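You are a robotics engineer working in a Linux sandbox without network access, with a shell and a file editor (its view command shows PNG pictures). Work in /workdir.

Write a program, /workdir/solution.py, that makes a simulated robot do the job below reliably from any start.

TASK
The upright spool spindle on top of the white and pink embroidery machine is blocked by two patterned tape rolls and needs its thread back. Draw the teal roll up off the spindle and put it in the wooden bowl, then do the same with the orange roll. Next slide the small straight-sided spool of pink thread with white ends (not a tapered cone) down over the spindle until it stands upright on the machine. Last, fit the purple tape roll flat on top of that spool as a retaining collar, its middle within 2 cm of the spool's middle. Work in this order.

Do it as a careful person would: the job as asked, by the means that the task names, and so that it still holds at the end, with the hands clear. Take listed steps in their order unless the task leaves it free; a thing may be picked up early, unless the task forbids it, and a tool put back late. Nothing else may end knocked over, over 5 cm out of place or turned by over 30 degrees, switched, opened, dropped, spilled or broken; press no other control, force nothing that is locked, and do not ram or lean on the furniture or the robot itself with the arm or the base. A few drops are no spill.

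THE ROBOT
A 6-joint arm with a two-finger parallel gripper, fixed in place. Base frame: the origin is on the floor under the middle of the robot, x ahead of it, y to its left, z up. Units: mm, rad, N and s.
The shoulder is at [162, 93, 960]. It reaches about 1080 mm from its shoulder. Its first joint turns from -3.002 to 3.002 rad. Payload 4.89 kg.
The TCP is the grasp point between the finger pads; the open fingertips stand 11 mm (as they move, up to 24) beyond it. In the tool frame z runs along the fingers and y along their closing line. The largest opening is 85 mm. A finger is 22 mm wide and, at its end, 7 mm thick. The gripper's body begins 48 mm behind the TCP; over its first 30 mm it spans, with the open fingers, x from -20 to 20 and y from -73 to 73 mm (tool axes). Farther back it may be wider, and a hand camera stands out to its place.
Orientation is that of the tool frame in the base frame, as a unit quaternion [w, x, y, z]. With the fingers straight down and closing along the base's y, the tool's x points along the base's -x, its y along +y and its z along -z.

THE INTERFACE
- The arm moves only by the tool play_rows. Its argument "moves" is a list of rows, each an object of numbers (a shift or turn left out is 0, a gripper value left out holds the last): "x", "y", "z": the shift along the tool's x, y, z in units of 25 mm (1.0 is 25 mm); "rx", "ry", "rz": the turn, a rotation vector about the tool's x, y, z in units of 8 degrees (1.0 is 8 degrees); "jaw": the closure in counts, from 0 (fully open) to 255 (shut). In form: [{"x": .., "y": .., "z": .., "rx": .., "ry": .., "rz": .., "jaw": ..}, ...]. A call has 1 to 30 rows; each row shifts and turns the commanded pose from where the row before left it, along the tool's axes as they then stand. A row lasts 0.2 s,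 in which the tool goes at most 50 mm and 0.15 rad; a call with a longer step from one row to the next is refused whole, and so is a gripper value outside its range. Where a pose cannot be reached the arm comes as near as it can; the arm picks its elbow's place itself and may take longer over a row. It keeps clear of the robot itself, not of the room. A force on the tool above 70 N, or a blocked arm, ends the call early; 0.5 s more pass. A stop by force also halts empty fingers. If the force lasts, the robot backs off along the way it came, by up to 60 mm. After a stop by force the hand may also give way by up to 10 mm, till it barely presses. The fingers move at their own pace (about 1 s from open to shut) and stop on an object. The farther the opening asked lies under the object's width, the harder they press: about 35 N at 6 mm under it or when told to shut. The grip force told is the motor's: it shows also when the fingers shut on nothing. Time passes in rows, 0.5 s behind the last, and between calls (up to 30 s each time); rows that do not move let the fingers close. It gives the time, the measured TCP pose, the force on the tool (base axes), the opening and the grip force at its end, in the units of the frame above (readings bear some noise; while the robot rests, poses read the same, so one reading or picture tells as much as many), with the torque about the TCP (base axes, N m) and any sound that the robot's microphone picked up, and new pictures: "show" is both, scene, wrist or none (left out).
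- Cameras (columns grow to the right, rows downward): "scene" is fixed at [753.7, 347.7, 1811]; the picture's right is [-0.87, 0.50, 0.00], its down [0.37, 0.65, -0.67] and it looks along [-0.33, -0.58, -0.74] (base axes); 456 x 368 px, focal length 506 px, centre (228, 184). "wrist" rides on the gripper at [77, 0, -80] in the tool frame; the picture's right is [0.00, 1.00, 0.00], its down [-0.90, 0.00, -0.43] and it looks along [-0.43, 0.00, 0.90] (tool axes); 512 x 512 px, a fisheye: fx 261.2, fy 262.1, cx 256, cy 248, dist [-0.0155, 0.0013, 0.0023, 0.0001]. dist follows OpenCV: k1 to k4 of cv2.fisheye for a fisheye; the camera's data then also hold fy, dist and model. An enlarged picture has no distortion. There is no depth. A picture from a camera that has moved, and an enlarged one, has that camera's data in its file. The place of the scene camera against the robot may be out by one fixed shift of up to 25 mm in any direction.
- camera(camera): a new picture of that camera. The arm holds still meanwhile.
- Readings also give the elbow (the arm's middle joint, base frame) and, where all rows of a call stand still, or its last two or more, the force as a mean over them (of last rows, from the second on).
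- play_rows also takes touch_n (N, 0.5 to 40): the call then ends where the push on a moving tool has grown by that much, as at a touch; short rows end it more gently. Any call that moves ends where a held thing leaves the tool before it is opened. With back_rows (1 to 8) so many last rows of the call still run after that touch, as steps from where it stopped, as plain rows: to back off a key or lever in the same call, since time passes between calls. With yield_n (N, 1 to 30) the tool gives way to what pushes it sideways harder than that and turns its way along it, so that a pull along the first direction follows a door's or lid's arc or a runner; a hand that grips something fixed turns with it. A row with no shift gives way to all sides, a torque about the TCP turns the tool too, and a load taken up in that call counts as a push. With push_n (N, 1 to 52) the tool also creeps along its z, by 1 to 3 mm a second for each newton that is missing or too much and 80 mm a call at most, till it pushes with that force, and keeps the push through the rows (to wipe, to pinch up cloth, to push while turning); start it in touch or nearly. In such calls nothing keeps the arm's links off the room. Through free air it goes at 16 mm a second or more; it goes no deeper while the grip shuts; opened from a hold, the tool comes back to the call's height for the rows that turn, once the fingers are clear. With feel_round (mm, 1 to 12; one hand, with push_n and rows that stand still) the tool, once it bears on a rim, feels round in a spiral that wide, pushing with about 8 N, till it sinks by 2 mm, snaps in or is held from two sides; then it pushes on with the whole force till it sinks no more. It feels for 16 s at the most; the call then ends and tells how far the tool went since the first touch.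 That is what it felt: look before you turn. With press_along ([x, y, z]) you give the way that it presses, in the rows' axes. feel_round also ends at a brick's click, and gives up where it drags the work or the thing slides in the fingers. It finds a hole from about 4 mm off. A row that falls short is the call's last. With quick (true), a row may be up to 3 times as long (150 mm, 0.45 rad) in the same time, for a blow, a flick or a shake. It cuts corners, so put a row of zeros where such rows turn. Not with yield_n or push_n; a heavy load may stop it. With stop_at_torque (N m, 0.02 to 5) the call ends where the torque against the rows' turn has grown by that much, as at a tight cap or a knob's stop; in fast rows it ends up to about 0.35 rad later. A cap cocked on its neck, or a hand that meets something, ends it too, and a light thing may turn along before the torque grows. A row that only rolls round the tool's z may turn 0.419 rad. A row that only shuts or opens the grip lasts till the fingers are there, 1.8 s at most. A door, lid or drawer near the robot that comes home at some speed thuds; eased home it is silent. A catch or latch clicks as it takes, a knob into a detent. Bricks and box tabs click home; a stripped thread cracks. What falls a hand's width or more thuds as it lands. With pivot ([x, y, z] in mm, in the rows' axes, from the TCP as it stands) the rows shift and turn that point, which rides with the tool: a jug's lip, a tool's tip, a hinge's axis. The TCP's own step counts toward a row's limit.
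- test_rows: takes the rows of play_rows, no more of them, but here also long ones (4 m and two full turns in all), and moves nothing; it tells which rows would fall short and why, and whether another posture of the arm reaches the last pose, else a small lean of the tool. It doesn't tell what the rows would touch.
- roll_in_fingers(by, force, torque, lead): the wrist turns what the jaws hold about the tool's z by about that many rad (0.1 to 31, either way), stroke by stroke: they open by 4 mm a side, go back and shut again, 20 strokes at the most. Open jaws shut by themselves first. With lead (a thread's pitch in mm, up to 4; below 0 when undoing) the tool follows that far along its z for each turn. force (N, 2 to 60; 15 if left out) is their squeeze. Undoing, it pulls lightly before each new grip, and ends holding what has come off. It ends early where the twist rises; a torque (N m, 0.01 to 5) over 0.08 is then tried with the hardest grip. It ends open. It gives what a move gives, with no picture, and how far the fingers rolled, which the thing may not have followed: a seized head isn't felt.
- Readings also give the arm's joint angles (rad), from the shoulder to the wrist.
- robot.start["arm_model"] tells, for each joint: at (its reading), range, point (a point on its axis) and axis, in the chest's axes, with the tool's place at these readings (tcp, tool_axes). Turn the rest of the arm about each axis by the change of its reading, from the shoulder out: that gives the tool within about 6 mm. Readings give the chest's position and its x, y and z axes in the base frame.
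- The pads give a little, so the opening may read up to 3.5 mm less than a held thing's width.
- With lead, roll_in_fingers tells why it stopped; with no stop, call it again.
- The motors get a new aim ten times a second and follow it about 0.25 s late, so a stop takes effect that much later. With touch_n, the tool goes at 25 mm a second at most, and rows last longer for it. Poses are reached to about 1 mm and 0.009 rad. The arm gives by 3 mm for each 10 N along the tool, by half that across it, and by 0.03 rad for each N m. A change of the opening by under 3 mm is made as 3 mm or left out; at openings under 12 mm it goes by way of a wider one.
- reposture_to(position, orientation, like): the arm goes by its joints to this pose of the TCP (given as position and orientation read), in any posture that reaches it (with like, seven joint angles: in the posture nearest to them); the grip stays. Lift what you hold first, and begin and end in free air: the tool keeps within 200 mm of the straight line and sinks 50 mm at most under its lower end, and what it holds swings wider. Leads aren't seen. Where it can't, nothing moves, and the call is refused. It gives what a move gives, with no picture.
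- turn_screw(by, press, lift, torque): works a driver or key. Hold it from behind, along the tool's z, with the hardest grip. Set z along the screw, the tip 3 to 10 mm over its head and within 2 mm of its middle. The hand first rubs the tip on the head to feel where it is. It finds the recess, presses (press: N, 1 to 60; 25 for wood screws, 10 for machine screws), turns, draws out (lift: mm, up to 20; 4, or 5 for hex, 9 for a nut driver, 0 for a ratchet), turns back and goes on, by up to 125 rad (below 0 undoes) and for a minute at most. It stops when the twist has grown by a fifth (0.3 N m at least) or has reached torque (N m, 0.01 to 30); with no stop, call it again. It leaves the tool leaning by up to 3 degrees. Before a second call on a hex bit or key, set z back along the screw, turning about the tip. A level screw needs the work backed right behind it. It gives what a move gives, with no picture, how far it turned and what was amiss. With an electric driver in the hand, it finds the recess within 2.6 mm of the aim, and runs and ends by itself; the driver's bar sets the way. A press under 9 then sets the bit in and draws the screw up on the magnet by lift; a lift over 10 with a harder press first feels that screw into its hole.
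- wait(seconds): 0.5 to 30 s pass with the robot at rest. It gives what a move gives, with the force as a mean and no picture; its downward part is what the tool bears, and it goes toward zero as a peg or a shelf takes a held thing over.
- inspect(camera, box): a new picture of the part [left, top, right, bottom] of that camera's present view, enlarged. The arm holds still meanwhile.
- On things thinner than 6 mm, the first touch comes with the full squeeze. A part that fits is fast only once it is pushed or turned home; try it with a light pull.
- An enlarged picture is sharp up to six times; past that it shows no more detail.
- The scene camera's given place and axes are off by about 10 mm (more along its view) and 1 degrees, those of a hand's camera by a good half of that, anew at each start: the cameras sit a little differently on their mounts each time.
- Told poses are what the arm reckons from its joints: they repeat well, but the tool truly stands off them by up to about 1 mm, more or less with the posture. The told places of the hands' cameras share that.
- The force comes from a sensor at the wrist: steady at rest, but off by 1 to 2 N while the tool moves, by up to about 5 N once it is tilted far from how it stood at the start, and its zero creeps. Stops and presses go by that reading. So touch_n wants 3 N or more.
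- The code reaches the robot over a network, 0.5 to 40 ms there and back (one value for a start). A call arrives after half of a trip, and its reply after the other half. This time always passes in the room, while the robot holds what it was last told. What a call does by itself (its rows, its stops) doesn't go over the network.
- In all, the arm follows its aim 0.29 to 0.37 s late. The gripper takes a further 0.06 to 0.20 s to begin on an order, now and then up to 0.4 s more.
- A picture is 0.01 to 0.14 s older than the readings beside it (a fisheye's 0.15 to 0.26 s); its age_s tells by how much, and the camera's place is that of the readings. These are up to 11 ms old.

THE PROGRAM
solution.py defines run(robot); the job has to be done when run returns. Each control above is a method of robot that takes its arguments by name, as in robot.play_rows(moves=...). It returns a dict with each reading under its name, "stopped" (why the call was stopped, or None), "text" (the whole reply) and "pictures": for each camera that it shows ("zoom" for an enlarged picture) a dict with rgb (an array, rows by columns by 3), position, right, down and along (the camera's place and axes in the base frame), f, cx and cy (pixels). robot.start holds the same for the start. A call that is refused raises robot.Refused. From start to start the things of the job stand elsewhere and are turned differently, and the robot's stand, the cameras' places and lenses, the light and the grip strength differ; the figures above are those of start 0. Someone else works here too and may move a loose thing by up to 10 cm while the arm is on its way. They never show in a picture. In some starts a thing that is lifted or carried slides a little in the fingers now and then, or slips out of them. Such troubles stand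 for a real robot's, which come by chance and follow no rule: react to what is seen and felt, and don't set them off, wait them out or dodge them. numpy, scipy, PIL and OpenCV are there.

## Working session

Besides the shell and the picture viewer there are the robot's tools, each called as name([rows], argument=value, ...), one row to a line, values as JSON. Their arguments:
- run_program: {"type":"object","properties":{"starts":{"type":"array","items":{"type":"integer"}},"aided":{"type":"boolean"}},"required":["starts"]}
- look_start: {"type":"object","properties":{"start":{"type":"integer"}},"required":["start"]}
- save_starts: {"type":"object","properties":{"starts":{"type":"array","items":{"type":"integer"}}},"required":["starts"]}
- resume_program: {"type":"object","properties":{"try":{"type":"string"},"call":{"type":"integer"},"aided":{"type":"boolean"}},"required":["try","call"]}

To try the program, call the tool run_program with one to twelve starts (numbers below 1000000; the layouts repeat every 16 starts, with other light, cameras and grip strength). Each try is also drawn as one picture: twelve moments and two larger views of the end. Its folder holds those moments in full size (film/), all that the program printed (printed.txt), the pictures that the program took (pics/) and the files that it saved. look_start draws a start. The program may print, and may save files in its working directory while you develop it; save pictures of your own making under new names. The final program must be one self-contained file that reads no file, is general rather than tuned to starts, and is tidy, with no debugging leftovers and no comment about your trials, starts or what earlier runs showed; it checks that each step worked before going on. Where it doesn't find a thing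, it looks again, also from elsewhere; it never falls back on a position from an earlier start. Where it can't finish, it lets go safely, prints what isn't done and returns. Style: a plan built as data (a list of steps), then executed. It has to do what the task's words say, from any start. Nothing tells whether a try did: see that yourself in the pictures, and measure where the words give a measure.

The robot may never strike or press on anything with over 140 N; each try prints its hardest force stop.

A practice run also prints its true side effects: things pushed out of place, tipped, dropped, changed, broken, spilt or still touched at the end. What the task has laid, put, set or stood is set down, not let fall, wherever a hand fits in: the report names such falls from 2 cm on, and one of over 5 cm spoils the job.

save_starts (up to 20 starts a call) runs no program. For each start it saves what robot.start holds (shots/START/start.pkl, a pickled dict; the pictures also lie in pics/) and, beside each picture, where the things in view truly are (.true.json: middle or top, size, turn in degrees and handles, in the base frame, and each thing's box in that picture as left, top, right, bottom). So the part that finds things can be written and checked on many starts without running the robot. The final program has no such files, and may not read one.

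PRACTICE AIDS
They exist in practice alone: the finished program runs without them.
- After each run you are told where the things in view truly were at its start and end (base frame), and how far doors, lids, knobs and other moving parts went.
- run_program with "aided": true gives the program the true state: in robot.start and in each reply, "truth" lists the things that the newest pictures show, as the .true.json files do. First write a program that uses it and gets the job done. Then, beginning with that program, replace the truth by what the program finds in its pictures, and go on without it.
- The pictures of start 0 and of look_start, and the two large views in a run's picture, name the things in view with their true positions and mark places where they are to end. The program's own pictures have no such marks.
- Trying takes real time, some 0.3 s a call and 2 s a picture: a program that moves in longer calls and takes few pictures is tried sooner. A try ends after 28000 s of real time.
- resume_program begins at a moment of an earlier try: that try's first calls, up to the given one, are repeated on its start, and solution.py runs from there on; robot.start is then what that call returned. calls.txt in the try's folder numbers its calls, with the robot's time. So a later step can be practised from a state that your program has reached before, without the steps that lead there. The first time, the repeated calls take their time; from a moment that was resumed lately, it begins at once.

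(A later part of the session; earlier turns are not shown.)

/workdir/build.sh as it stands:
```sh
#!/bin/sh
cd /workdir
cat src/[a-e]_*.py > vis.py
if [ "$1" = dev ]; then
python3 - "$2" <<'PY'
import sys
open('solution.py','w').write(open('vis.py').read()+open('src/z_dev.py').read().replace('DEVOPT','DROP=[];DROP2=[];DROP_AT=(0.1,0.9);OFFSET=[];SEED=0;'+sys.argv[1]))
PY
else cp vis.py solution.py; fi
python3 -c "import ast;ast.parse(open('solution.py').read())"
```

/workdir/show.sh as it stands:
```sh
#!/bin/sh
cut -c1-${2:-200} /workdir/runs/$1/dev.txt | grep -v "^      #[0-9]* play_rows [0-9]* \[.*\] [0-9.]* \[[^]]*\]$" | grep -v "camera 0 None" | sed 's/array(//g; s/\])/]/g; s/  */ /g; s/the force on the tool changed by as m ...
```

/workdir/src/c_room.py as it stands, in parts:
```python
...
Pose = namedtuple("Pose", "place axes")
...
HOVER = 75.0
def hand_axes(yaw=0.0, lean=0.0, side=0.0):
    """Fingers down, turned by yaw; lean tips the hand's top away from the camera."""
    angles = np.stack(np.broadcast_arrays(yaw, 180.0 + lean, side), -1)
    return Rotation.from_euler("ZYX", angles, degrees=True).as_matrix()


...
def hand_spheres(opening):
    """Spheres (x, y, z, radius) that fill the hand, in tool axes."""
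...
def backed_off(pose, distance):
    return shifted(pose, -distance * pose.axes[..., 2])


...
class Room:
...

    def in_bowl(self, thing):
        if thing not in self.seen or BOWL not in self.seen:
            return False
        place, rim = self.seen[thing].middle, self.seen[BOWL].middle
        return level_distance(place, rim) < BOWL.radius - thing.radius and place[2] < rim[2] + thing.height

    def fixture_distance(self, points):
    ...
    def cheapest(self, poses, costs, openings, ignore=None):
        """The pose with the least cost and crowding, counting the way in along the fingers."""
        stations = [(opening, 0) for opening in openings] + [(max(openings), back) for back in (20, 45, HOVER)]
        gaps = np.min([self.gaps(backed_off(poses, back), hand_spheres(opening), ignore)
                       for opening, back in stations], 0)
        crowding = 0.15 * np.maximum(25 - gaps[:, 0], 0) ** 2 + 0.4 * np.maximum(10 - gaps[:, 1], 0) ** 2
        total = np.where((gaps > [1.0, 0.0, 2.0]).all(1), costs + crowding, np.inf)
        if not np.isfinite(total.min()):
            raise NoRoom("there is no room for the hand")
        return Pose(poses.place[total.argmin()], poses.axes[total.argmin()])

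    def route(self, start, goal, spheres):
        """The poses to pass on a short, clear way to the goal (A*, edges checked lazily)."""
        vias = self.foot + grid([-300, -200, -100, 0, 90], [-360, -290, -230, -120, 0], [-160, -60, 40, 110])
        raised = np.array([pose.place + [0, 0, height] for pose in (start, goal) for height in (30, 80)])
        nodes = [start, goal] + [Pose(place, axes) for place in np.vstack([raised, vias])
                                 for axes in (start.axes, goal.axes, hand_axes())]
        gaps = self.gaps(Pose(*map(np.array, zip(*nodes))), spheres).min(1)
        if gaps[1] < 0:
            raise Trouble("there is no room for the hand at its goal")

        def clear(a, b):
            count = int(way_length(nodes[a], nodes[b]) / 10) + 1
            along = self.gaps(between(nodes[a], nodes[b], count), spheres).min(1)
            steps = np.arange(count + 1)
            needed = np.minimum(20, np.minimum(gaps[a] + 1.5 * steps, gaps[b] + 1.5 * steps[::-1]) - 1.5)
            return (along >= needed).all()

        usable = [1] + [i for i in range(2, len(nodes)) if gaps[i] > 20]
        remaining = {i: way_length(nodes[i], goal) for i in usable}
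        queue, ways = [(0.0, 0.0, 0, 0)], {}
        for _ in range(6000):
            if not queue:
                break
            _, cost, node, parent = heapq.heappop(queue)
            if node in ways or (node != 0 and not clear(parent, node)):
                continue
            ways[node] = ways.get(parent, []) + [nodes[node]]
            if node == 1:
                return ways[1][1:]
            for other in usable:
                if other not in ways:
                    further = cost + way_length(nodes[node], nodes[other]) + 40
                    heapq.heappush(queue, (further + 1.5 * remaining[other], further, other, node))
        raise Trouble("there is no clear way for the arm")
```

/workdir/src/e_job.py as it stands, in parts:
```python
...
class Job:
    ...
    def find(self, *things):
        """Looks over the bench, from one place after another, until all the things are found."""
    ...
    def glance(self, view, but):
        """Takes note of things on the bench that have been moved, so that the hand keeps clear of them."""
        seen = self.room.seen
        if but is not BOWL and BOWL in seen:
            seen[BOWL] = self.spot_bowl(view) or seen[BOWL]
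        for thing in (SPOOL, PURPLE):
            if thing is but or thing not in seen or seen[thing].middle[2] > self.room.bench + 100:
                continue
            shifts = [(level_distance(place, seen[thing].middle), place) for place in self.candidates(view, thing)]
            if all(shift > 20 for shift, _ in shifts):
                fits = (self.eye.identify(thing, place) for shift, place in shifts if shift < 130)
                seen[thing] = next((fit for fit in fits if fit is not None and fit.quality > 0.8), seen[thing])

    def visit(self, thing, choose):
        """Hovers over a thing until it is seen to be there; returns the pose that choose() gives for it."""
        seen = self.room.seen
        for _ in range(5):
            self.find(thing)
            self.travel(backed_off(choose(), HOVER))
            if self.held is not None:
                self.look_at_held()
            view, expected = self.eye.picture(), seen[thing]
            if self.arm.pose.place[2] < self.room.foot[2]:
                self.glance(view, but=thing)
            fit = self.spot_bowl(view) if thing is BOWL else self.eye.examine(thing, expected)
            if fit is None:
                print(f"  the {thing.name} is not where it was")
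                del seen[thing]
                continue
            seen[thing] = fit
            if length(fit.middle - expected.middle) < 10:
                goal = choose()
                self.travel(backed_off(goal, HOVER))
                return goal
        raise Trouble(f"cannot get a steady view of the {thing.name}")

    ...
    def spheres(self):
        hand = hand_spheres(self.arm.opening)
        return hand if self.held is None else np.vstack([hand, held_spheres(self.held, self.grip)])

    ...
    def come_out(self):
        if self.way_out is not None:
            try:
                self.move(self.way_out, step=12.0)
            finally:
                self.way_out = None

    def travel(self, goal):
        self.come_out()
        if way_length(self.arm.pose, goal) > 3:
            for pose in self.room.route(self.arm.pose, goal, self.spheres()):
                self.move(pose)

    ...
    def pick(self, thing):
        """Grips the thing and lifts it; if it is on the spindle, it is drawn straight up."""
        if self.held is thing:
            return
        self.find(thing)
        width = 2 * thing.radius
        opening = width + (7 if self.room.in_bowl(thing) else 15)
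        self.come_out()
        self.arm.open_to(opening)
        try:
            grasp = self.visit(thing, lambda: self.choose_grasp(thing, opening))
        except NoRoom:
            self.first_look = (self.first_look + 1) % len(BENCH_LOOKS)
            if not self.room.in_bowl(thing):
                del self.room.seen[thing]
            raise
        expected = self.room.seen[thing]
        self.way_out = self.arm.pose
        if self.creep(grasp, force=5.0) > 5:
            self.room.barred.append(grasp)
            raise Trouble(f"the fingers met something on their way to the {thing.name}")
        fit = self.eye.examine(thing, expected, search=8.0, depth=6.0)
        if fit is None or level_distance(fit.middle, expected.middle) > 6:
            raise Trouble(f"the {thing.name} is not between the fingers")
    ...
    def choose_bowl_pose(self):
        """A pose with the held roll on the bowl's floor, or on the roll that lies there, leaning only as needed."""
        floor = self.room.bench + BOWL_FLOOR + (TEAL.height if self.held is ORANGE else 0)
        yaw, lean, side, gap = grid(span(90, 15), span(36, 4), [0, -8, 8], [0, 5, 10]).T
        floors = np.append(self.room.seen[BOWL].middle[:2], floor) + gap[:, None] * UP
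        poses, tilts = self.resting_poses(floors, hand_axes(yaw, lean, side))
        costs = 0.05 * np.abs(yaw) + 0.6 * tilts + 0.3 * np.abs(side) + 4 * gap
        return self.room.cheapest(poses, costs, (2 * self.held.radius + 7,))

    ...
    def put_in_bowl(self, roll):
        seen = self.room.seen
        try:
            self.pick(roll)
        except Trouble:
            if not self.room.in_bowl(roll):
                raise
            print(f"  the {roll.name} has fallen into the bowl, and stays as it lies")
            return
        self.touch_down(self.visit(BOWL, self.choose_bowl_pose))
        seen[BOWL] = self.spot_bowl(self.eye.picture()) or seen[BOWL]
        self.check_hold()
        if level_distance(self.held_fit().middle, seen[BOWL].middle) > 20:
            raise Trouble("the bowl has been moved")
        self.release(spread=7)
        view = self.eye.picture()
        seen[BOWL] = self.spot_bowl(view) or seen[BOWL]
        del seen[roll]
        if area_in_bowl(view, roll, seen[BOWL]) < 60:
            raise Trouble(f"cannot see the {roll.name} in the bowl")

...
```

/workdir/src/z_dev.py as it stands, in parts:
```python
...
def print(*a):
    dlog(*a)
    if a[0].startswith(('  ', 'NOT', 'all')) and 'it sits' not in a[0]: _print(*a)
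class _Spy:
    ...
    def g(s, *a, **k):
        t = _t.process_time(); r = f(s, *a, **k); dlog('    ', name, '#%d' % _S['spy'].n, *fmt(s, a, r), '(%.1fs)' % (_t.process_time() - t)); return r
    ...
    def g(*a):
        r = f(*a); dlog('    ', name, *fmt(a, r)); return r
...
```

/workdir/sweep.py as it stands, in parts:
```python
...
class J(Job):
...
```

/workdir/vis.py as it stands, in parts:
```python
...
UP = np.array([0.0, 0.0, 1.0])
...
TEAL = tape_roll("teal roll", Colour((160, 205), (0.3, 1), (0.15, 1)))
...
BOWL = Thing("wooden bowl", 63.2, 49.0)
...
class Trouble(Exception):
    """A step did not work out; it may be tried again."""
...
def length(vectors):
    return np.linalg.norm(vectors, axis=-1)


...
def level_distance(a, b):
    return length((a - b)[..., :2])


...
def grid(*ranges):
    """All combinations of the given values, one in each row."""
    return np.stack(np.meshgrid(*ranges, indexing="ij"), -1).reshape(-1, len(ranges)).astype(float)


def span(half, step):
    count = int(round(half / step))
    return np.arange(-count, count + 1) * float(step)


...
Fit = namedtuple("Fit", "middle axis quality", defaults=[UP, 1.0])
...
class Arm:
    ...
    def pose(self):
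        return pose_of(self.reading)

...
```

```bash
cd /workdir && python3 - <<'E'
def sub(f,a,b,n=1):
    s=open(f).read(); assert s.count(a)>=1,(f,a); open(f,'w').write(s.replace(a,b) if n==0 else s.replace(a,b,n))
sub('src/e_job.py','grid(span(90, 15), span(36, 4), [0, -8, 8], [0, 5, 10]).T','grid(span(120, 15), span(52, 4), span(16, 8), [0, 5, 10, 17, 25]).T')
sub('src/c_room.py','''        vias = self.foot + grid([-300, -200, -100, 0, 90], [-360, -290, -230, -120, 0], [-160, -60, 40, 110])
        raised = np.array([pose.place + [0, 0, height] for pose in (start, goal) for height in (30, 80)])
        nodes = [start, goal] + [Pose(place, axes) for place in np.vstack([raised, vias])
''','''        vias = self.foot + grid([-300, -200, -100, 0, 90], [-360, -290, -230, -120, 0], [-160, -60, 40, 110])
        near = [pose.place + offset for pose in (start, goal)
                for offset in (30 * UP, 80 * UP, -60 * pose.axes[:, 2], [-50, 50, 10])]
        nodes = [start, goal] + [Pose(place, axes) for place in np.vstack([near, vias])
''')
sub('src/c_room.py','''        stations = [(opening, 0) for opening in openings] + [(max(openings), back) for back in (20, 45, HOVER)]
        gaps = np.min([self.gaps(backed_off(poses, back), hand_spheres(opening), ignore)
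                       for opening, back in stations], 0)
        crowding = 0.15 * np.maximum(25 - gaps[:, 0], 0) ** 2 + 0.4 * np.maximum(10 - gaps[:, 1], 0) ** 2
        total = np.where((gaps > [1.0, 0.0, 2.0]).all(1), costs + crowding, np.inf)
        if not np.isfinite(total.min()):
''','''        stations = [(opening, 0) for opening in openings] + [(max(openings), back) for back in (20, 45, HOVER)]
        total = np.full(len(costs), np.inf)
        for part in np.array_split(np.argsort(costs, kind="stable"), len(costs) // 300 + 1):
            if costs[part[0]] > total.min():
                break
            batch = Pose(poses.place[part], poses.axes[part])
            gaps = np.min([self.gaps(backed_off(batch, back), hand_spheres(opening), ignore)
                           for opening, back in stations], 0)
            crowding = 0.15 * np.maximum(25 - gaps[:, 0], 0) ** 2 + 0.4 * np.maximum(10 - gaps[:, 1], 0) ** 2
            total[part] = np.where((gaps > [1.0, 0.0, 2.0]).all(1), costs[part] + crowding, np.inf)
        if not np.isfinite(total.min()):
''')
E
./build.sh; cat > t.py <<'E'
from sweep import *
import time
np.set_printoptions(precision=1,suppress=True,linewidth=200)
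def one(a):
    foot,x,y=a; t=time.process_time(); j=J(foot); r=j.room; p=r.foot+[x,y,49-275]
    r.seen[BOWL]=Fit(p); j.held=TEAL; j.grip=Fit(np.array([0,0,17.]),np.array([0,0,-1.])); j.arm.opening=48
    try: g=j.choose_bowl_pose()
    except Trouble: return a,'X',round(time.process_time()-t,1)
    t1=time.process_time()-t
    try: n=len(r.route(Pose(r.foot+[0,0,115],hand_axes()),backed_off(g,HOVER),j.spheres()))
    except Trouble: n='R'
    return a,Rotation.from_matrix(g.axes @ hand_axes().T).as_euler('ZYX', degrees=True),'h',round((g.place+g.axes@j.grip.middle)[2]-892.5,1),r.gaps(g,hand_spheres(57))[0],n,round(t1,1),round(time.process_time()-t-t1,1)
cases=[((630,92,1155),125,-409),((730,-8,1155),60,-399),((680,-8,1155),-23,-432),((680,-8,1155),105,-384),((630,-8,1155),-50,-250)]+[((730,-8,1155),x,y) for x,y in((80,-425),(120,-425),(160,-425),(200,-420),(230,-410),(200,-380),(230,-350),(260,-380))]
with Pool(2) as P:
    for r in P.map(one,cases): print(*r)
E
python3 t.py
```

```text
((630, 92, 1155), 125, -409) [-45. -44.  -0.] h 15.3 [30.6  0.6 19.7] 3 2.3 0.1
((730, -8, 1155), 60, -399) [-60. -32.   0.] h 12.1 [28.7  4.1 17.9] 2 0.9 0.1
((680, -8, 1155), -23, -432) [-75. -24.   0.] h 9.5 [23.   4.7 16.2] 2 0.8 0.1
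((680, -8, 1155), 105, -384) [-45. -32.  -0.] h 12.1 [27.   4.1 17.9] 2 1.2 0.1
((630, -8, 1155), -50, -250) [  0. -12.   0.] h 5.0 [56.   3.5 13.3] 2 0.4 0.4
((730, -8, 1155), 80, -425) [-45. -44.  -0.] h 20.3 [26.4  4.5 24.7] 3 2.0 0.1
((730, -8, 1155), 120, -425) [-45. -48.  -0.] h 21.1 [27.8  2.3 25.1] 3 2.5 0.1
((730, -8, 1155), 160, -425) [-45. -52.  -0.] h 21.8 [31.8  0.1 20.7] 3 2.9 0.2
((730, -8, 1155), 200, -420) [-45. -48.  -0.] h 21.1 [24.6  2.3 25.1] 3 2.9 0.3
((730, -8, 1155), 230, -410) [-45. -40.  -0.] h 14.3 [17.6  1.8 19.1] R 2.3 4.2
((730, -8, 1155), 200, -380) [-45. -32.  -0.] h 12.1 [24.6  4.1 17.9] R 1.3 4.1
((730, -8, 1155), 230, -350) [-30. -32.  -0.] h 12.1 [30.8  4.1 17.9] R 1.3 4.0
((730, -8, 1155), 260, -380) [-30. -40.   0.] h 14.3 [21.   1.8 19.1] 3 1.7 0.4
```

```bash
cd /workdir && python3 - <<'E'
def sub(f,a,b,n=1):
    s=open(f).read(); assert s.count(a)>=1,(f,a); open(f,'w').write(s.replace(a,b) if n==0 else s.replace(a,b,n))
sub('src/e_job.py','''0.3 * np.abs(side) + 4 * gap
''','''0.3 * np.abs(side) + 4 * gap + 4 * np.maximum(np.abs(lean) - 36, 0)
''')
R='src/c_room.py'
sub(R,'def route(self, start, goal, spheres):','def route(self, start, goal, spheres, margin=20):')
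sub(R,'needed = np.minimum(20, np','needed = np.minimum(margin, np')
sub(R,'if gaps[i] > 20]','if gaps[i] > margin]')
sub(R,'''        raise Trouble("there is no clear way for the arm")''','''        if margin > 5:
            return self.route(start, goal, spheres, margin / 2)
        raise Trouble("there is no clear way for the arm")''')
E
./build.sh; python3 t.py; time python3 sweep.py spool "[(630,92)]"; python3 sweep.py purple "[(630,-8)]"
```

```text
((630, 92, 1155), 125, -409) [-105.  -36.    0.] h 13.3 [ 8.3  3.  18.5] 2 2.5 0.1
((730, -8, 1155), 60, -399) [-60. -32.   0.] h 12.1 [28.7  4.1 17.9] 2 0.8 0.1
((680, -8, 1155), -23, -432) [-75. -24.   0.] h 9.5 [23.   4.7 16.2] 2 0.7 0.1
((680, -8, 1155), 105, -384) [-45. -32.  -0.] h 12.1 [27.   4.1 17.9] 2 1.0 0.1
((630, -8, 1155), -50, -250) [  0. -12.   0.] h 5.0 [56.   3.5 13.3] 2 0.4 0.5
((730, -8, 1155), 80, -425) [-60. -40.  -0.] h 14.3 [27.1  1.8 19.1] 3 2.0 0.2
((730, -8, 1155), 120, -425) [-105.  -40.    0.] h 14.3 [17.1  1.8 19.1] 3 2.8 4.5
((730, -8, 1155), 160, -425) [-90. -36.  -0.] h 13.3 [10.1  3.  18.5] 2 2.8 4.3
((730, -8, 1155), 200, -420) [-75. -36.  -0.] h 13.3 [ 5.6  3.  18.5] 2 2.7 4.3
((730, -8, 1155), 230, -410) [-45. -40.  -0.] h 14.3 [17.6  1.8 19.1] 3 2.3 4.1
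((730, -8, 1155), 200, -380) [-45. -32.  -0.] h 12.1 [24.6  4.1 17.9] 2 1.1 4.1
((730, -8, 1155), 230, -350) [-30. -32.  -0.] h 12.1 [30.8  4.1 17.9] 2 1.0 4.1
((730, -8, 1155), 260, -380) [-30. -40.   0.] h 14.3 [21.   1.8 19.1] 3 1.8 0.4
spool (630, 92, 1155)
      -28 -25 -23 -20 -18 -15 -13 -10  -8  -5  -3   0   2   5
 -140   0   0   0   0   0   0  10  20  30  30  30  30  30  30
 -170   0   0   0   0   0   0   0  20  20  30  30  30  30  20
 -200   0   0   0   0   0   0   0   0   0   0  10  10  10  20
 -230   0   0   0   0   0   0   0   0   0   0   0   0  10  10
 -260   0   0   0   0   0   0   0   0   0   0   0   0   0   0
 -290   0   0   0   0   0   0   0   0   0   0   0   0   0   0
 -320   0   0   0   0   0   0   0   0   0   0   0   0   0   0
 -350   0   0   0   0   0   0   0   0   0   0   0   0  10  20
 -380   0   0   0   0   0   0   0   0   0   0   0  20  20  30
 -410   0   0   0   0   0   0   0  10  10  10  20  20  30  30
 -440   0   0   0   0   0   0  10  10  30  30  30  30  30   X
 -470   0   0   .   .   .   .   .   .   X   X   X   X   X   X
purple (630, -8, 1155)
      -28 -25 -23 -20 -18 -15 -13 -10  -8  -5  -3   0   2   5
 -140   0   .   .   .   .   .   .   .   .   .   .   .   .   .
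 -170   0   0   0   0   0   0   0  20  20  20  20  20  20  20
 -200   0   0   0   0   0   0   0   0   0  10  10  10  20  20
 -230   0   0   0   0   0   0   0   0   0   0   0  10  10  10
 -260   0   0   0   0   0   0   0   0   0   0   0   0   0  10
 -290   0   0   0   0   0   0   0   0   0   0   0   0   0   0
 -320   0   0   0   0   0   0   0   0   0   0   0   0   0   0
 -350   0   0   0   0   0   0   0   0   0   0   0   0  10  10
 -380   0   0   0   0   0   0   0   0   0   0   0  10  20  20
 -410   0   0   0   0   0   0   0  10  10  10  20  20  30  30
 -440   0   0   .   .   .   .   .   .  20  20  20  30  30  30
 -470   0   0   .   .   .   .   .   .   .   .   .   .   .   .
real	0m54.730s
user	1m37.031s
sys	0m1.590s
```

```bash
cd /workdir && python3 - <<'E'
def sub(f,a,b,n=1):
    s=open(f).read(); assert s.count(a)>=1,(f,a); open(f,'w').write(s.replace(a,b) if n==0 else s.replace(a,b,n))
sub('src/e_job.py','''0.3 * np.abs(side) + 4 * gap + 4 * np.maximum(np.abs(lean) - 36, 0)
''','''0.3 * np.abs(side) + 4 * gap + 2 * np.maximum(tilts - 36, 0)
''')
E
./build.sh; python3 t.py | head -4; awk 'length>120{print FILENAME": "FNR": "length}' src/[a-e]*.py; ./build.sh dev "DROP=['teal','pink'];DROP2=['purple'];DROP_AT=(0.03,0.9);SEED=5"
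```

```text
((630, 92, 1155), 125, -409) [-45. -44.  -0.] h 15.3 [30.6  0.6 19.7] 3 2.3 0.1
((730, -8, 1155), 60, -399) [-60. -32.   0.] h 12.1 [28.7  4.1 17.9] 2 0.8 0.1
((680, -8, 1155), -23, -432) [-75. -24.   0.] h 9.5 [23.   4.7 16.2] 2 0.6 0.1
((680, -8, 1155), 105, -384) [-45. -32.  -0.] h 12.1 [27.   4.1 17.9] 2 1.0 0.1
```

run_program(starts=[3,7,14,15,8,12], aided=true)

```text
start 3: the program ran to its end; ended at 1643 s after 731 calls; force stops 0; side effects: stitcher spool on the floor; picture: runs/015_start3/film.png
truly, at the start (base frame, mm): washi tape middle [630.0, 90.0, 1177.0], turned 90.0 degrees; bead bowl middle [755.0, -317.0, 906.0], turned -94.0 degrees; washi tape middle [630.0, 90.0, 1162.0], turned 90.0 degrees; embroidery thread spool middle [387.0, -192.0, 903.0], turned 73.0 degrees; embroidery machine spool pin top [630.0, 92.0, 1155.0], turned -90.0 degrees; washi tape middle [389.0, -291.0, 887.0], turned -22.0 degrees; embroidery machine handwheel middle [620.0, -40.0, 1090.0], turned to 0.0 degrees (shut 0.0, open 360.0)
truly, at the end (base frame, mm): washi tape middle [757.0, -327.0, 892.0], turned 100.0 degrees; bead bowl middle [752.0, -318.0, 906.0], turned -94.0 degrees; washi tape middle [760.0, -330.0, 907.0], turned 46.0 degrees; embroidery thread spool middle [255.0, -260.0, 15.0], turned 13.0 degrees; embroidery machine spool pin top [630.0, 92.0, 1155.0], turned -90.0 degrees; washi tape middle [389.0, -291.0, 887.0], turned -22.0 degrees; embroidery machine handwheel middle [620.0, -40.0, 1090.0], turned to 0.0 degrees (shut 0.0, open 360.0); embroidery machine sew button middle [556.0, 22.0, 990.0], slid to -0.0 (shut 0.0, open 4.0); embroidery machine power switch middle [365.0, 7.0, 903.0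], turned to -25.0 degrees (shut -25.0, open 25.0); embroidery machine foot lever middle [574.0, 270.0, 1057.0], turned to 0.0 degrees (shut 0.0, open 50.0); embroidery machine hoop carriage middle [465.0, 222.0, 938.0], slid to 0.0 (shut -2.0, open 170.0); thread spool middle [844.0, -2.0, 1453.0], turned -85.0 degrees
truly, parts that move: embroidery machine handwheel turns from 0 (shut) to 360 (open) degrees: 0 at the start, 0 to 0 on the way, 0 at the end; embroidery machine sew button slides from 0 (shut) to 4 (open) mm: -0 at the start, -0 to -0 on the way, -0 at the end; embroidery machine foot lever turns from 0 (shut) to 50 (open) degrees: 0 at the start, 0 to 0 on the way, 0 at the end; embroidery machine hoop carriage slides from -2 (shut) to 170 (open) mm: 0 at the start, 0 to 0 on the way, 0 at the end; embroidery machine power switch turns from -25 (shut) to 25 (open) degrees: -25 at the start, -25 to -25 on the way, -25 at the end; yarn winder swift turns from 0 (shut) to 360 (open) degrees: -0 at the start, -0 to -0 on the way, -0 at the end; yarn winder spindle turns from 0 (shut) to 360 (open) degrees: 0 at the start, 0 to 0 on the way, 0 at the end; embroidery machine presser foot slides from 0 (shut) to 18 (open) mm: -0 at the start, -0 to -0 on the way, -0 at the end
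  the teal roll slipped out of the fingers
  cannot see the teal roll in the bowl
  the teal roll has fallen into the bowl, and stays as it lies
  the pink spool slipped out of the fingers
  cannot find the pink spool
  cannot find the pink spool
  cannot find the pink spool
  cannot find the pink spool
  cannot find the pink spool
NOT DONE: slide the pink spool onto the spindle; fit the purple roll on top of the spool

start 7: the program ran to its end; ended at 415 s after 276 calls; force stops 0; side effects: washi s5 was dropped, not set down; washi tape was let fall 16 cm into its place; picture: runs/015_start7/film.png
truly, at the start (base frame, mm): washi tape middle [630.0, 40.0, 1177.0], turned 90.0 degrees; bead bowl middle [598.0, -220.0, 906.0], turned 21.0 degrees; washi tape middle [630.0, 40.0, 1162.0], turned 90.0 degrees; embroidery thread spool middle [448.0, -232.0, 903.0], turned -134.0 degrees; embroidery machine spool pin top [630.0, 42.0, 1155.0], turned -90.0 degrees; washi tape middle [456.0, -318.0, 887.0], turned -137.0 degrees; embroidery machine foot lever middle [575.0, 220.0, 1057.0], turned to 0.0 degrees (shut 0.0, open 50.0); embroidery machine handwheel middle [620.0, -90.0, 1090.0], turned to 0.0 degrees (shut 0.0, open 360.0)
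truly, at the end (base frame, mm): washi tape middle [597.0, -221.0, 892.0], turned 164.0 degrees; bead bowl middle [599.0, -221.0, 906.0], turned 21.0 degrees; washi tape middle [599.0, -222.0, 907.0], turned 98.0 degrees; embroidery thread spool middle [631.0, 42.0, 1178.0], turned 133.0 degrees; washi tape middle [629.0, 43.0, 1208.0], turned -120.0 degrees; embroidery machine handwheel middle [620.0, -90.0, 1090.0], turned to 0.0 degrees (shut 0.0, open 360.0); embroidery machine sew button middle [556.0, -28.0, 990.0], slid to -0.0 (shut 0.0, open 4.0); embroidery machine power switch middle [365.0, -43.0, 903.0], turned to -25.0 degrees (shut -25.0, open 25.0); embroidery machine foot lever middle [575.0, 220.0, 1057.0], turned to 0.0 degrees (shut 0.0, open 50.0); embroidery machine hoop carriage middle [465.0, 172.0, 938.0], slid to 0.0 (shut -2.0, open 170.0); thread spool middle [844.0, -52.0, 1453.0], turned -85.0 degrees
truly, parts that move: embroidery machine foot lever turns from 0 (shut) to 50 (open) degrees: 0 at the start, 0 to 0 on the way, 0 at the end; embroidery machine handwheel turns from 0 (shut) to 360 (open) degrees: 0 at the start, 0 to 0 on the way, 0 at the end; embroidery machine sew button slides from 0 (shut) to 4 (open) mm: -0 at the start, -0 to -0 on the way, -0 at the end; embroidery machine hoop carriage slides from -2 (shut) to 170 (open) mm: 0 at the start, 0 to 0 on the way, 0 at the end; yarn winder swift turns from 0 (shut) to 360 (open) degrees: -0 at the start, -0 to -0 on the way, -0 at the end; yarn winder spindle turns from 0 (shut) to 360 (open) degrees: 0 at the start, 0 to 0 on the way, 0 at the end; embroidery machine power switch turns from -25 (shut) to 25 (open) degrees: -25 at the start, -25 to -25 on the way, -25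 at the end; embroidery machine needle bar slides from -1 (shut) to 21 (open) mm: -0 at the start, -0 to -0 on the way, -0 at the end
  the teal roll slipped out of the fingers
  the pink spool slipped out of the fingers
  the purple roll slipped out of the fingers
all done

start 14: the program ran to its end; ended at 409 s after 272 calls; force stops 0; side effects: stitcher spool was dropped, not set down; washi s5 was dropped, not set down; picture: runs/015_start14/film.png
truly, at the start (base frame, mm): washi tape middle [680.0, -10.0, 1177.0], turned 90.0 degrees; bead bowl middle [785.0, -392.0, 906.0], turned 110.0 degrees; washi tape middle [680.0, -10.0, 1162.0], turned 90.0 degrees; embroidery thread spool middle [442.0, -274.0, 903.0], turned -170.0 degrees; embroidery machine spool pin top [680.0, -8.0, 1155.0], turned -90.0 degrees; washi tape middle [505.0, -387.0, 887.0], turned -154.0 degrees
truly, at the end (base frame, mm): washi tape middle [793.0, -401.0, 892.0], turned 45.0 degrees; bead bowl middle [785.0, -392.0, 906.0], turned 110.0 degrees; washi tape middle [783.0, -393.0, 907.0], turned 55.0 degrees; embroidery thread spool middle [680.0, -6.0, 1178.0], turned -157.0 degrees; embroidery machine spool pin top [680.0, -8.0, 1155.0], turned -90.0 degrees; washi tape middle [680.0, -8.0, 1208.0], turned 61.0 degrees; embroidery machine handwheel middle [670.0, -140.0, 1090.0], turned to 0.0 degrees (shut 0.0, open 360.0); embroidery machine sew button middle [606.0, -78.0, 990.0], slid to -0.0 (shut 0.0, open 4.0); embroidery machine power switch middle [415.0, -93.0, 903.0], turned to -25.0 degrees (shut -25.0, open 25.0); embroidery machine foot lever middle [625.0, 170.0, 1057.0], turned to 0.0 degrees (shut 0.0, open 50.0); embroidery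 machine hoop carriage middle [515.0, 122.0, 938.0], slid to 0.0 (shut -2.0, open 170.0)
truly, parts that move: embroidery machine handwheel turns from 0 (shut) to 360 (open) degrees: 0 at the start, 0 to 0 on the way, 0 at the end; embroidery machine foot lever turns from 0 (shut) to 50 (open) degrees: 0 at the start, 0 to 0 on the way, 0 at the end; embroidery machine sew button slides from 0 (shut) to 4 (open) mm: -0 at the start, -0 to -0 on the way, -0 at the end; embroidery machine hoop carriage slides from -2 (shut) to 170 (open) mm: 0 at the start, 0 to 0 on the way, 0 at the end; yarn winder swift turns from 0 (shut) to 360 (open) degrees: -0 at the start, -0 to -0 on the way, -0 at the end; yarn winder spindle turns from 0 (shut) to 360 (open) degrees: 0 at the start, 0 to 0 on the way, 0 at the end; embroidery machine power switch turns from -25 (shut) to 25 (open) degrees: -25 at the start, -25 to -25 on the way, -25 at the end; embroidery machine presser foot slides from 0 (shut) to 18 (open) mm: -0 at the start, -0 to -0 on the way, -0 at the end
  the teal roll slipped out of the fingers
  the pink spool slipped out of the fingers
  the purple roll slipped out of the fingers
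all done

start 15: the program ran to its end; ended at 605 s after 326 calls; force stops 0; side effects: washi s5 was dropped, not set down; stitcher spool was dropped, not set down; picture: runs/015_start15/film.png
truly, at the start (base frame, mm): washi tape middle [680.0, 40.0, 1177.0], turned 90.0 degrees; bead bowl middle [905.0, -302.0, 906.0], turned 175.0 degrees; washi tape middle [680.0, 40.0, 1162.0], turned 90.0 degrees; embroidery thread spool middle [462.0, -145.0, 903.0], turned 12.0 degrees; embroidery machine spool pin top [680.0, 42.0, 1155.0], turned -90.0 degrees; washi tape middle [493.0, -375.0, 887.0], turned 87.0 degrees
truly, at the end (base frame, mm): washi tape middle [905.0, -311.0, 892.0], turned 90.0 degrees; bead bowl middle [905.0, -302.0, 906.0], turned 175.0 degrees; washi tape middle [903.0, -308.0, 907.0], turned -180.0 degrees; embroidery thread spool middle [955.0, 76.0, 895.0], turned 146.0 degrees; embroidery machine spool pin top [680.0, 42.0, 1155.0], turned -90.0 degrees; washi tape middle [493.0, -375.0, 887.0], turned 87.0 degrees; embroidery machine handwheel middle [670.0, -90.0, 1090.0], turned to 0.0 degrees (shut 0.0, open 360.0); embroidery machine sew button middle [606.0, -28.0, 990.0], slid to -0.0 (shut 0.0, open 4.0); embroidery machine power switch middle [415.0, -43.0, 903.0], turned to -25.0 degrees (shut -25.0, open 25.0); embroidery machine foot lever middle [625.0, 220.0, 1057.0], turned to 0.0 degrees (shut 0.0, open 50.0); embroidery machine hoop carriage middle [515.0, 172.0, 938.0], slid to 0.0 (shut -2.0, open 170.0)
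truly, parts that move: embroidery machine handwheel turns from 0 (shut) to 360 (open) degrees: 0 at the start, 0 to 0 on the way, 0 at the end; embroidery machine sew button slides from 0 (shut) to 4 (open) mm: -0 at the start, -0 to -0 on the way, -0 at the end; embroidery machine foot lever turns from 0 (shut) to 50 (open) degrees: 0 at the start, 0 to 0 on the way, 0 at the end; embroidery machine hoop carriage slides from -2 (shut) to 170 (open) mm: 0 at the start, 0 to 0 on the way, 0 at the end; embroidery machine power switch turns from -25 (shut) to 25 (open) degrees: -25 at the start, -25 to -25 on the way, -25 at the end; yarn winder swift turns from 0 (shut) to 360 (open) degrees: -0 at the start, -0 to -0 on the way, -0 at the end; yarn winder spindle turns from 0 (shut) to 360 (open) degrees: 0 at the start, 0 to 0 on the way, 0 at the end; embroidery machine presser foot slides from 0 (shut) to 18 (open) mm: -0 at the start, -0 to -0 on the way, -0 at the end
  the teal roll slipped out of the fingers
  the pink spool slipped out of the fingers
  there is no room for the hand
  there is no room for the hand
  there is no room for the hand
  there is no room for the hand
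  there is no room for the hand
NOT DONE: slide the pink spool onto the spindle; fit the purple roll on top of the spool

start 8: the program ran to its end; ended at 369 s after 251 calls; force stops 0; side effects: washi s5 was dropped, not set down; stitcher spool was dropped, not set down; picture: runs/015_start8/film.png
truly, at the start (base frame, mm): washi tape middle [730.0, -10.0, 1177.0], turned 90.0 degrees; bead bowl middle [790.0, -407.0, 906.0], turned 167.0 degrees; washi tape middle [730.0, -10.0, 1162.0], turned 90.0 degrees; embroidery thread spool middle [482.0, -240.0, 903.0], turned 144.0 degrees; embroidery machine spool pin top [730.0, -8.0, 1155.0], turned -90.0 degrees; washi tape middle [534.0, -348.0, 887.0], turned 101.0 degrees
truly, at the end (base frame, mm): washi tape middle [789.0, -408.0, 892.0], turned -20.0 degrees; bead bowl middle [790.0, -407.0, 906.0], turned 167.0 degrees; washi tape middle [793.0, -416.0, 907.0], turned 30.0 degrees; embroidery thread spool middle [729.0, -7.0, 1178.0], turned -172.0 degrees; embroidery machine spool pin top [730.0, -8.0, 1155.0], turned -90.0 degrees; washi tape middle [730.0, -7.0, 1208.0], turned 120.0 degrees; embroidery machine handwheel middle [720.0, -140.0, 1090.0], turned to 0.0 degrees (shut 0.0, open 360.0); embroidery machine sew button middle [656.0, -78.0, 990.0], slid to -0.0 (shut 0.0, open 4.0); embroidery machine power switch middle [465.0, -93.0, 903.0], turned to -25.0 degrees (shut -25.0, open 25.0); embroidery machine foot lever middle [675.0, 170.0, 1057.0], turned to 0.0 degrees (shut 0.0, open 50.0); embroidery machine hoop carriage middle [565.0, 122.0, 938.0], slid to 0.0 (shut -2.0, open 170.0); thread spool middle [944.0, -102.0, 1453.0], turned -85.0 degrees
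truly, parts that move: embroidery machine handwheel turns from 0 (shut) to 360 (open) degrees: 0 at the start, 0 to 0 on the way, 0 at the end; embroidery machine foot lever turns from 0 (shut) to 50 (open) degrees: 0 at the start, 0 to 0 on the way, 0 at the end; embroidery machine sew button slides from 0 (shut) to 4 (open) mm: -0 at the start, -0 to -0 on the way, -0 at the end; embroidery machine hoop carriage slides from -2 (shut) to 170 (open) mm: 0 at the start, 0 to 0 on the way, 0 at the end; yarn winder swift turns from 0 (shut) to 360 (open) degrees: -0 at the start, -0 to -0 on the way, -0 at the end; yarn winder spindle turns from 0 (shut) to 360 (open) degrees: 0 at the start, 0 to 0 on the way, 0 at the end; embroidery machine power switch turns from -25 (shut) to 25 (open) degrees: -25 at the start, -25 to -25 on the way, -25 at the end; embroidery machine presser foot slides from 0 (shut) to 18 (open) mm: -0 at the start, -0 to -0 on the way, -0 at the end
  the teal roll slipped out of the fingers
  the pink spool slipped out of the fingers
  the purple roll slipped out of the fingers
all done

start 12: the program ran to its end; ended at 472 s after 323 calls; force stops 0; side effects: washi s5 was dropped, not set down; stitcher spool was dropped, not set down; picture: runs/015_start12/film.png
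truly, at the start (base frame, mm): washi tape middle [680.0, -10.0, 1177.0], turned 90.0 degrees; bead bowl middle [872.0, -334.0, 906.0], turned 150.0 degrees; washi tape middle [680.0, -10.0, 1162.0], turned 90.0 degrees; embroidery thread spool middle [506.0, -194.0, 903.0], turned 124.0 degrees; embroidery machine spool pin top [680.0, -8.0, 1155.0], turned -90.0 degrees; washi tape middle [471.0, -349.0, 887.0], turned -119.0 degrees
truly, at the end (base frame, mm): washi tape middle [874.0, -338.0, 892.0], turned 120.0 degrees; bead bowl middle [872.0, -334.0, 906.0], turned 150.0 degrees; washi tape middle [871.0, -338.0, 907.0], turned 30.0 degrees; embroidery thread spool middle [679.0, -8.0, 1178.0], turned 22.0 degrees; embroidery machine spool pin top [680.0, -8.0, 1155.0], turned -90.0 degrees; washi tape middle [680.0, -8.0, 1208.0], turned -120.0 degrees; embroidery machine handwheel middle [670.0, -140.0, 1090.0], turned to 0.0 degrees (shut 0.0, open 360.0); embroidery machine sew button middle [606.0, -78.0, 990.0], slid to -0.0 (shut 0.0, open 4.0); embroidery machine power switch middle [415.0, -93.0, 903.0], turned to -25.0 degrees (shut -25.0, open 25.0); embroidery machine foot lever middle [625.0, 170.0, 1057.0], turned to 0.0 degrees (shut 0.0, open 50.0); embroidery machine hoop carriage middle [515.0, 122.0, 938.0], slid to 0.0 (shut -2.0, open 170.0); thread spool middle [894.0, -102.0, 1453.0], turned -85.0 degrees
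truly, parts that move: embroidery machine handwheel turns from 0 (shut) to 360 (open) degrees: 0 at the start, 0 to 0 on the way, 0 at the end; embroidery machine foot lever turns from 0 (shut) to 50 (open) degrees: 0 at the start, 0 to 0 on the way, 0 at the end; embroidery machine sew button slides from 0 (shut) to 4 (open) mm: -0 at the start, -0 to -0 on the way, -0 at the end; embroidery machine hoop carriage slides from -2 (shut) to 170 (open) mm: 0 at the start, 0 to 0 on the way, 0 at the end; yarn winder swift turns from 0 (shut) to 360 (open) degrees: -0 at the start, -0 to -0 on the way, -0 at the end; yarn winder spindle turns from 0 (shut) to 360 (open) degrees: 0 at the start, 0 to 0 on the way, 0 at the end; embroidery machine power switch turns from -25 (shut) to 25 (open) degrees: -25 at the start, -25 to -25 on the way, -25 at the end; embroidery machine needle bar slides from -1 (shut) to 21 (open) mm: -0 at the start, -0 to -0 on the way, -0 at the end
  the teal roll slipped out of the fingers
  the pink spool slipped out of the fingers
  the pink spool slipped out of the fingers
  the purple roll slipped out of the fingers
  there is no room for the hand
all done
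```

```bash
cd /workdir && echo == 7; ./show.sh 015_start7 150 | sed -n '/DEV DROP teal/,/put the orange/p' | head -30; echo == 3; ./show.sh 015_start3 150 | sed -n '/DEV DROP teal/,/measure the/p' | grep -E "area|cheapest|spot_bowl|play_rows|ident" | head -22; echo == 12; ./show.sh 015_start12 150 | sed -n '/DEV DROP pink/,/fit the purple/p' | head -24;  ./show.sh 015_start12 150 | sed -n '/DEV DROP2 purple/,$p' | head -10
```

```text
== 7
DEV DROP teal roll [ 605.1 -205.3 1066.7]
 #59 play_rows 2 [594.8, -211.7, 1045.1] 61.6 [-0.5, 0.0, 0.3] heard: thud
 the teal roll slipped out of the fingers
 truth ( tape, [608.0, -224.0, 892.0], 0)
 identify #67 teal roll [ 605.4 -224.9 886.7] ([ 606.7, -222.2, 891.7], 0.5, 0.99)
 cheapest #68 [ 606.7 -222.2 912.2] [-10. 0. 0.] [42.7 0.1 14.1]
 spot_bowl #71 ([ 596.2, -219.8, 927.5], 0.0, 0.43)
 examine #73 teal roll [ 606.7 -222.2 891.7] ([ 607. , -222. , 891.4], 0.4, 0.97)
 cheapest #73 [ 607. -222. 912.] [-10. 0. 0.] [42.4 0. 13.8]
 truth ( tape, [608.0, -225.0, 892.0], 0) ( bowl, [599.0, -221.0, 906.0], 0)
 examine #76 teal roll [ 607. -222. 891.4] ([ 607.6, -223.4, 891.3], 0.3, 0.97)
 truth ( tape, [607.0, -222.0, 967.0], 0)
 look_at_held #80 [ 0.3 0.1 20.6] -0.3 0.97 [ 605.9 -220. 965.8]
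 cheapest #80 [ 595.1 -219.8 913.2] [ 0. -4. 0.] [51.7 4.1 14.6]
 truth ( tape, [592.0, -222.0, 969.0], 4)
 look_at_held #83 [ 0.2 0.4 20.9] -0.3 0.98 [ 590.8 -220. 967.3]
 spot_bowl #85 ([ 597.2, -220.8, 927.5], 0.0, 0.49)
 cheapest #85 [ 595.9 -221.2 913.5] [ 0. -4. 0.] [52.1 4. 14.8]
 #86 play_rows 26 [594.9, -220.0, 912.0] 48.4 [0.1, -0.2, 0.7] stopped in row 26: TOUCH
 truth ( tape, [597.0, -221.0, 893.0], 1)
 spot_bowl #89 ([ 597.2, -220.8, 927.5], 0.0, 0.31)
 truth ( tape, [597.0, -221.0, 892.0], 0)
 spot_bowl #94 ([ 598.2, -220.8, 927.5], 0.0, 0.48)
 area_in_bowl teal roll 564
put the orange roll in the bowl
== 3
 identify #65 teal roll [ 622.7 32.1 1164. ] ([ 629.4, 37.2, 1162.8], 0.6, 0.92)
 cheapest #66 [ 629.4 37.2 1179.4] [-60. 0. 0.] [ 7. 11.4 282. ]
 cheapest #71 [ 630.8 39. 1179.6] [-60. 0. 0.] [ 7.3 11.1 282.3]
 cheapest #79 [ 744.5 -309.5 920.1] [-45. -44. -0.] [30.1 0.8 20.1]
 spot_bowl #85 ([ 755.2, -321.6, 928.7], 0.0, 0.22)
 cheapest #85 [ 747. -313.2 919.5] [-45. -44. -0.] [29.8 0.3 19.5]
 #87 play_rows 26 [743.5, -309.3, 922.5] 49.9 [0.1, -1.2, -0.7] stopped in row 25: TOUCH
 spot_bowl #90 None
 spot_bowl #95 ([ 752.2, -321.6, 928.7], 0.0, 0.3)
 area_in_bowl teal roll 40
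 identify #103 teal roll [ 755. -330.2 887.7] ([ 753.9, -326.6, 891.6], 0.3, 0.96)
 cheapest #105 [ 629.2 90.4 1178.8] [0. 0. 0.] [ 6.4 24.1 281.4]
 cheapest #111 [ 629.2 90.5 1178.8] [0. 0. 0.] [ 6.4 24. 281.4]
 cheapest #118 [ 742.6 -312.3 934.9] [-45. -48. -0.] [20.7 11. 35.3]
 spot_bowl #126 ([ 752.2, -321.6, 928.7], 0.0, 0.24)
 cheapest #126 [ 743.5 -312.9 934.7] [-45. -48. -0.] [20.6 11.1 35.1]
 #127 play_rows 26 [741.5, -311.9, 932.1] 49.9 [0.1, -2.4, 0.2] stopped in row 26: TOUCH
 spot_bowl #130 None
 spot_bowl #135 ([ 752.2, -321.6, 928.7], 0.0, 0.35)
 area_in_bowl orange roll 846
== 12
DEV DROP pink spool [ 487.2 -149.3 1051.4]
 #152 play_rows 2 [512.2, -130.5, 1086.9] 44.3 [-0.1, 0.0, 0.1] heard: thud, thud
 the pink spool slipped out of the fingers
 truth (spool, [526.0, -291.0, 895.0], 90)
 identify #160 pink spool [ 524.8 -293.1 896.8] ([ 524.4, -291.7, 894.9], 88.9, 0.94)
 cheapest #161 [ 514.2 -285.9 905.1] [-29.9 -48.9 -0. ] [50. 17.1 5.3]
 spot_bowl #164 None
 examine #166 pink spool [ 524.4 -291.7 894.9] ([ 523.5, -291.4, 893.9], 89.8, 0.86)
 cheapest #166 [ 513.2 -285.4 903.9] [-30.1 -49.8 -0. ] [48.6 16.5 4.3]
 examine #170 pink spool [ 523.5 -291.4 893.9] ([ 523.4, -291.4, 894. ], 89.9, 0.96)
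 truth (spool, [473.0, -261.0, 944.0], 90)
 look_at_held #174 [ 2. -0.9 12.9] 41.0 0.81 [ 471.4 -261.1 942.4]
 cheapest #174 [ 569.6 -268.2 910.2] [ 0. 41. 0.] [28.4 70.8 9.3]
 truth (spool, [610.0, -266.0, 958.0], 0)
 look_at_held #177 [ 2.4 -0.5 14.8] 34.2 0.99 [ 607.4 -267.5 957.5]
 spot_bowl #179 None
 cheapest #179 [ 609.9 -268.5 912.7] [ 0. 34.2 0. ] [ 31.3 103.7 11.2]
 #181 play_rows 27 [614.6, -268.8, 914.5] 30.4 [1.0, 2.2, 0.1] stopped in row 27: TOUCH
 cheapest #186 [ 604.4 -269.3 911.3] [0. 0. 0.] [ 63.2 108.4 11. ]
 truth (spool, [611.0, -268.0, 903.0], 0)
 spot_bowl #189 None
 examine #191 pink spool [ 604.4 -269.3 903.7] ([ 609.7, -269.2, 901.7], 0.1, 0.96)
 cheapest #191 [ 609.7 -269.2 909.2] [0. 0. 0.] [ 60.4 113.1 9. ]
 examine #195 pink spool [ 609.7 -269.2 901.7] ([ 610.2, -269.7, 901.3], 0.4, 0.88)
DEV DROP2 purple roll [ 677.3 -8.4 1230.4]
 the purple roll slipped out of the fingers
 truth ( tape, [677.0, -7.0, 1208.0], 0)
 identify #277 purple roll [ 662.4 4.9 1207.7] ([ 705. , 3. , 1167.4], 84.8, 0.72)
 there is no room for the hand
 identify #289 purple roll [ 657.6 -5.5 1207.8] None
 identify #294 purple roll [ 669.5 -8.3 1213.6] ([ 677. , -8.6, 1207.2], 0.2, 1.0)
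 cheapest #295 [ 677. -8.6 1223.8] [0. 0. 0.] [ 52.4 17.8 327.4]
 examine #300 purple roll [ 677. -8.6 1207.2] ([ 677. , -8.4, 1207.4], 0.3, 0.99)
 cheapest #300 [ 677. -8.4 1224. ] [0. 0. 0.] [ 52.6 17.7 327.6]
```

```bash
cd /workdir && ./show.sh 015_start12 200 | sed -n '/DEV DROP pink/,/fit the purple/p' | sed -n '25,36p'; sed -n '/examine #195/,/slipped/p' runs/015_start12/dev.txt | cut -c1-220; python3 - <<'E'
def sub(f,a,b,n=1):
    s=open(f).read(); assert s.count(a)>=1,(f,a); open(f,'w').write(s.replace(a,b) if n==0 else s.replace(a,b,n))
E='src/e_job.py'
sub(E,'grid(span(120, 15), span(52, 4), span(16, 8), [0, 5, 10, 17, 25]).T','grid(span(90, 15), span(52, 4), [0, -8, 8], [0, 5, 10, 18]).T')
sub(E,'2 * np.maximum(tilts - 36, 0)','10 * np.maximum(np.abs(lean) - 36, 0)')
sub(E,'''                del seen[thing]
                continue
            seen[thing] = fit
            if length(fit.middle - expected.middle) < 10:
''','''                del seen[thing]
                self.find(thing)
            else:
                seen[thing] = fit
            if length(seen[thing].middle - expected.middle) < 10:
''')
sub(E,'''        seen = self.room.seen
        for _ in range(5):
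            self.find(thing)
            self.travel(backed_off(choose(), HOVER))''','''        seen = self.room.seen
        self.find(thing)
        for _ in range(5):
            self.travel(backed_off(choose(), HOVER))''')
sub(E,'print(f"  the {thing.name} is not where it was")','print(f"  the {thing.name} does not show where it was")')
sub(E,'''        self.find(thing)
        width = 2 * thing.radius
        opening = width + (7 if self.room.in_bowl(thing) else 15)
        self.come_out()
''','''        width = 2 * thing.radius
        opening = width + 15
        self.come_out()
''')
sub(E,'''            if not self.room.in_bowl(thing):
                del self.room.seen[thing]
''','''            del self.room.seen[thing]
''')
sub(E,'''        try:
            self.pick(roll)
        except Trouble:
            if not self.room.in_bowl(roll):
                raise
            print(f"  the {roll.name} has fallen into the bowl, and stays as it lies")
            return
''','''        if self.held is None:
            self.find(roll, BOWL)
            if self.room.in_bowl(seen[roll].middle):
                print(f"  the {roll.name} already lies in the bowl")
                del seen[roll]
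                return
        self.pick(roll)
''')
sub('src/c_room.py','''    def in_bowl(self, thing):
        if thing not in self.seen or BOWL not in self.seen:
            return False
        place, rim = self.seen[thing].middle, self.seen[BOWL].middle
        return level_distance(place, rim) < BOWL.radius - thing.radius and place[2] < rim[2] + thing.height
''','''    def in_bowl(self, place):
        rim = self.seen[BOWL].middle
        return level_distance(place, rim) < 0.6 * BOWL.radius and place[2] < rim[2]
''')
E
./build.sh; python3 t.py
```

```text
 truth (spool, [610.0, -268.0, 977.0], 1)
 look_at_held #199 [-0.1 -1.1 8.1] -0.1 0.86 [ 609.4 -269.9 975.1]
 #200 play_rows 5 [653.6, -250.0, 1052.0] 0.0 [-0.3, 0.0, -0.1] stopped in row 4: the held thing left the tool; the commanded pose is now the measured one
 the pink spool slipped out of the fingers
 truth (spool, [620.0, -264.0, 903.0], 0)
 identify #207 pink spool [ 628.5 -265. 896.4] ([ 618.9, -265.6, 902. ], 0.1, 0.93)
 cheapest #208 [ 618.9 -265.6 909.6] [0. 0. 0.] [ 53.6 122.9 9.3]
 spot_bowl #211 None
 examine #213 pink spool [ 618.9 -265.6 902. ] ([ 619. , -265.7, 901.9], 0.1, 0.95)
 cheapest #213 [ 619. -265.7 909.4] [0. 0. 0.] [ 53.6 123. 9.2]
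 examine #216 pink spool [ 619. -265.7 901.9] ([ 619.3, -265.9, 901.2], 0.4, 0.89)
 truth (spool, [619.0, -265.0, 979.0], 0)
     examine #195 pink spool [ 609.7 -269.2  901.7] (array([ 610.2, -269.7,  901.3]), 0.4, 0.88) (1.0s)
      #196 play_rows 1 [609.9, -269.5, 909.7] 30.4 [-0.2, -0.1, 0.8]
      #197 play_rows 7 [609.2, -268.9, 983.2] 30.4 [0.0, -0.4, -0.3]
      truth ('spool', [610.0, -268.0, 977.0], 1)
     look_at_held #199 [-0.1 -1.1  8.1] -0.1 0.86 [ 609.4 -269.9  975.1] (0.6s)
      #200 play_rows 5 [653.6, -250.0, 1052.0] 0.0 [-0.3, 0.0, -0.1] stopped in row 4: the held thing left the tool; the commanded pose is now the measured one
  the pink spool slipped out of the fingers
((630, 92, 1155), 125, -409) [-60. -36.   0.] h 13.3 [24.3  3.  18.5] 3 0.8 0.2
((730, -8, 1155), 60, -399) [-60. -32.   0.] h 12.1 [28.7  4.1 17.9] 2 0.4 0.1
((680, -8, 1155), -23, -432) [-75. -24.   0.] h 9.5 [23.   4.7 16.2] 2 0.3 0.1
((680, -8, 1155), 105, -384) [-45. -32.  -0.] h 12.1 [27.   4.1 17.9] 2 0.4 0.1
((630, -8, 1155), -50, -250) [  0. -12.   0.] h 5.0 [56.   3.5 13.3] 2 0.2 0.4
((730, -8, 1155), 80, -425) [-60. -36.   0.] h 13.3 [24.2  3.  18.5] 3 0.9 0.1
((730, -8, 1155), 120, -425) [-60. -40.  -0.] h 14.3 [25.2  1.8 19.1] 3 1.0 0.1
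((730, -8, 1155), 160, -425) [-90. -36.  -0.] h 13.3 [10.1  3.  18.5] 2 0.9 3.4
((730, -8, 1155), 200, -420) [-75. -36.  -0.] h 13.3 [ 5.6  3.  18.5] 2 1.0 3.5
((730, -8, 1155), 230, -410) [-45. -36.   0.] h 13.3 [ 9.3  3.  18.5] 3 0.8 5.2
((730, -8, 1155), 200, -380) [-45. -32.  -0.] h 12.1 [24.6  4.1 17.9] 2 0.5 3.2
((730, -8, 1155), 230, -350) [-30. -32.  -0.] h 12.1 [30.8  4.1 17.9] 2 0.5 3.2
((730, -8, 1155), 260, -380) [-45. -36.   0.] h 13.3 [ 7.6  3.  18.5] 3 0.8 3.4
```

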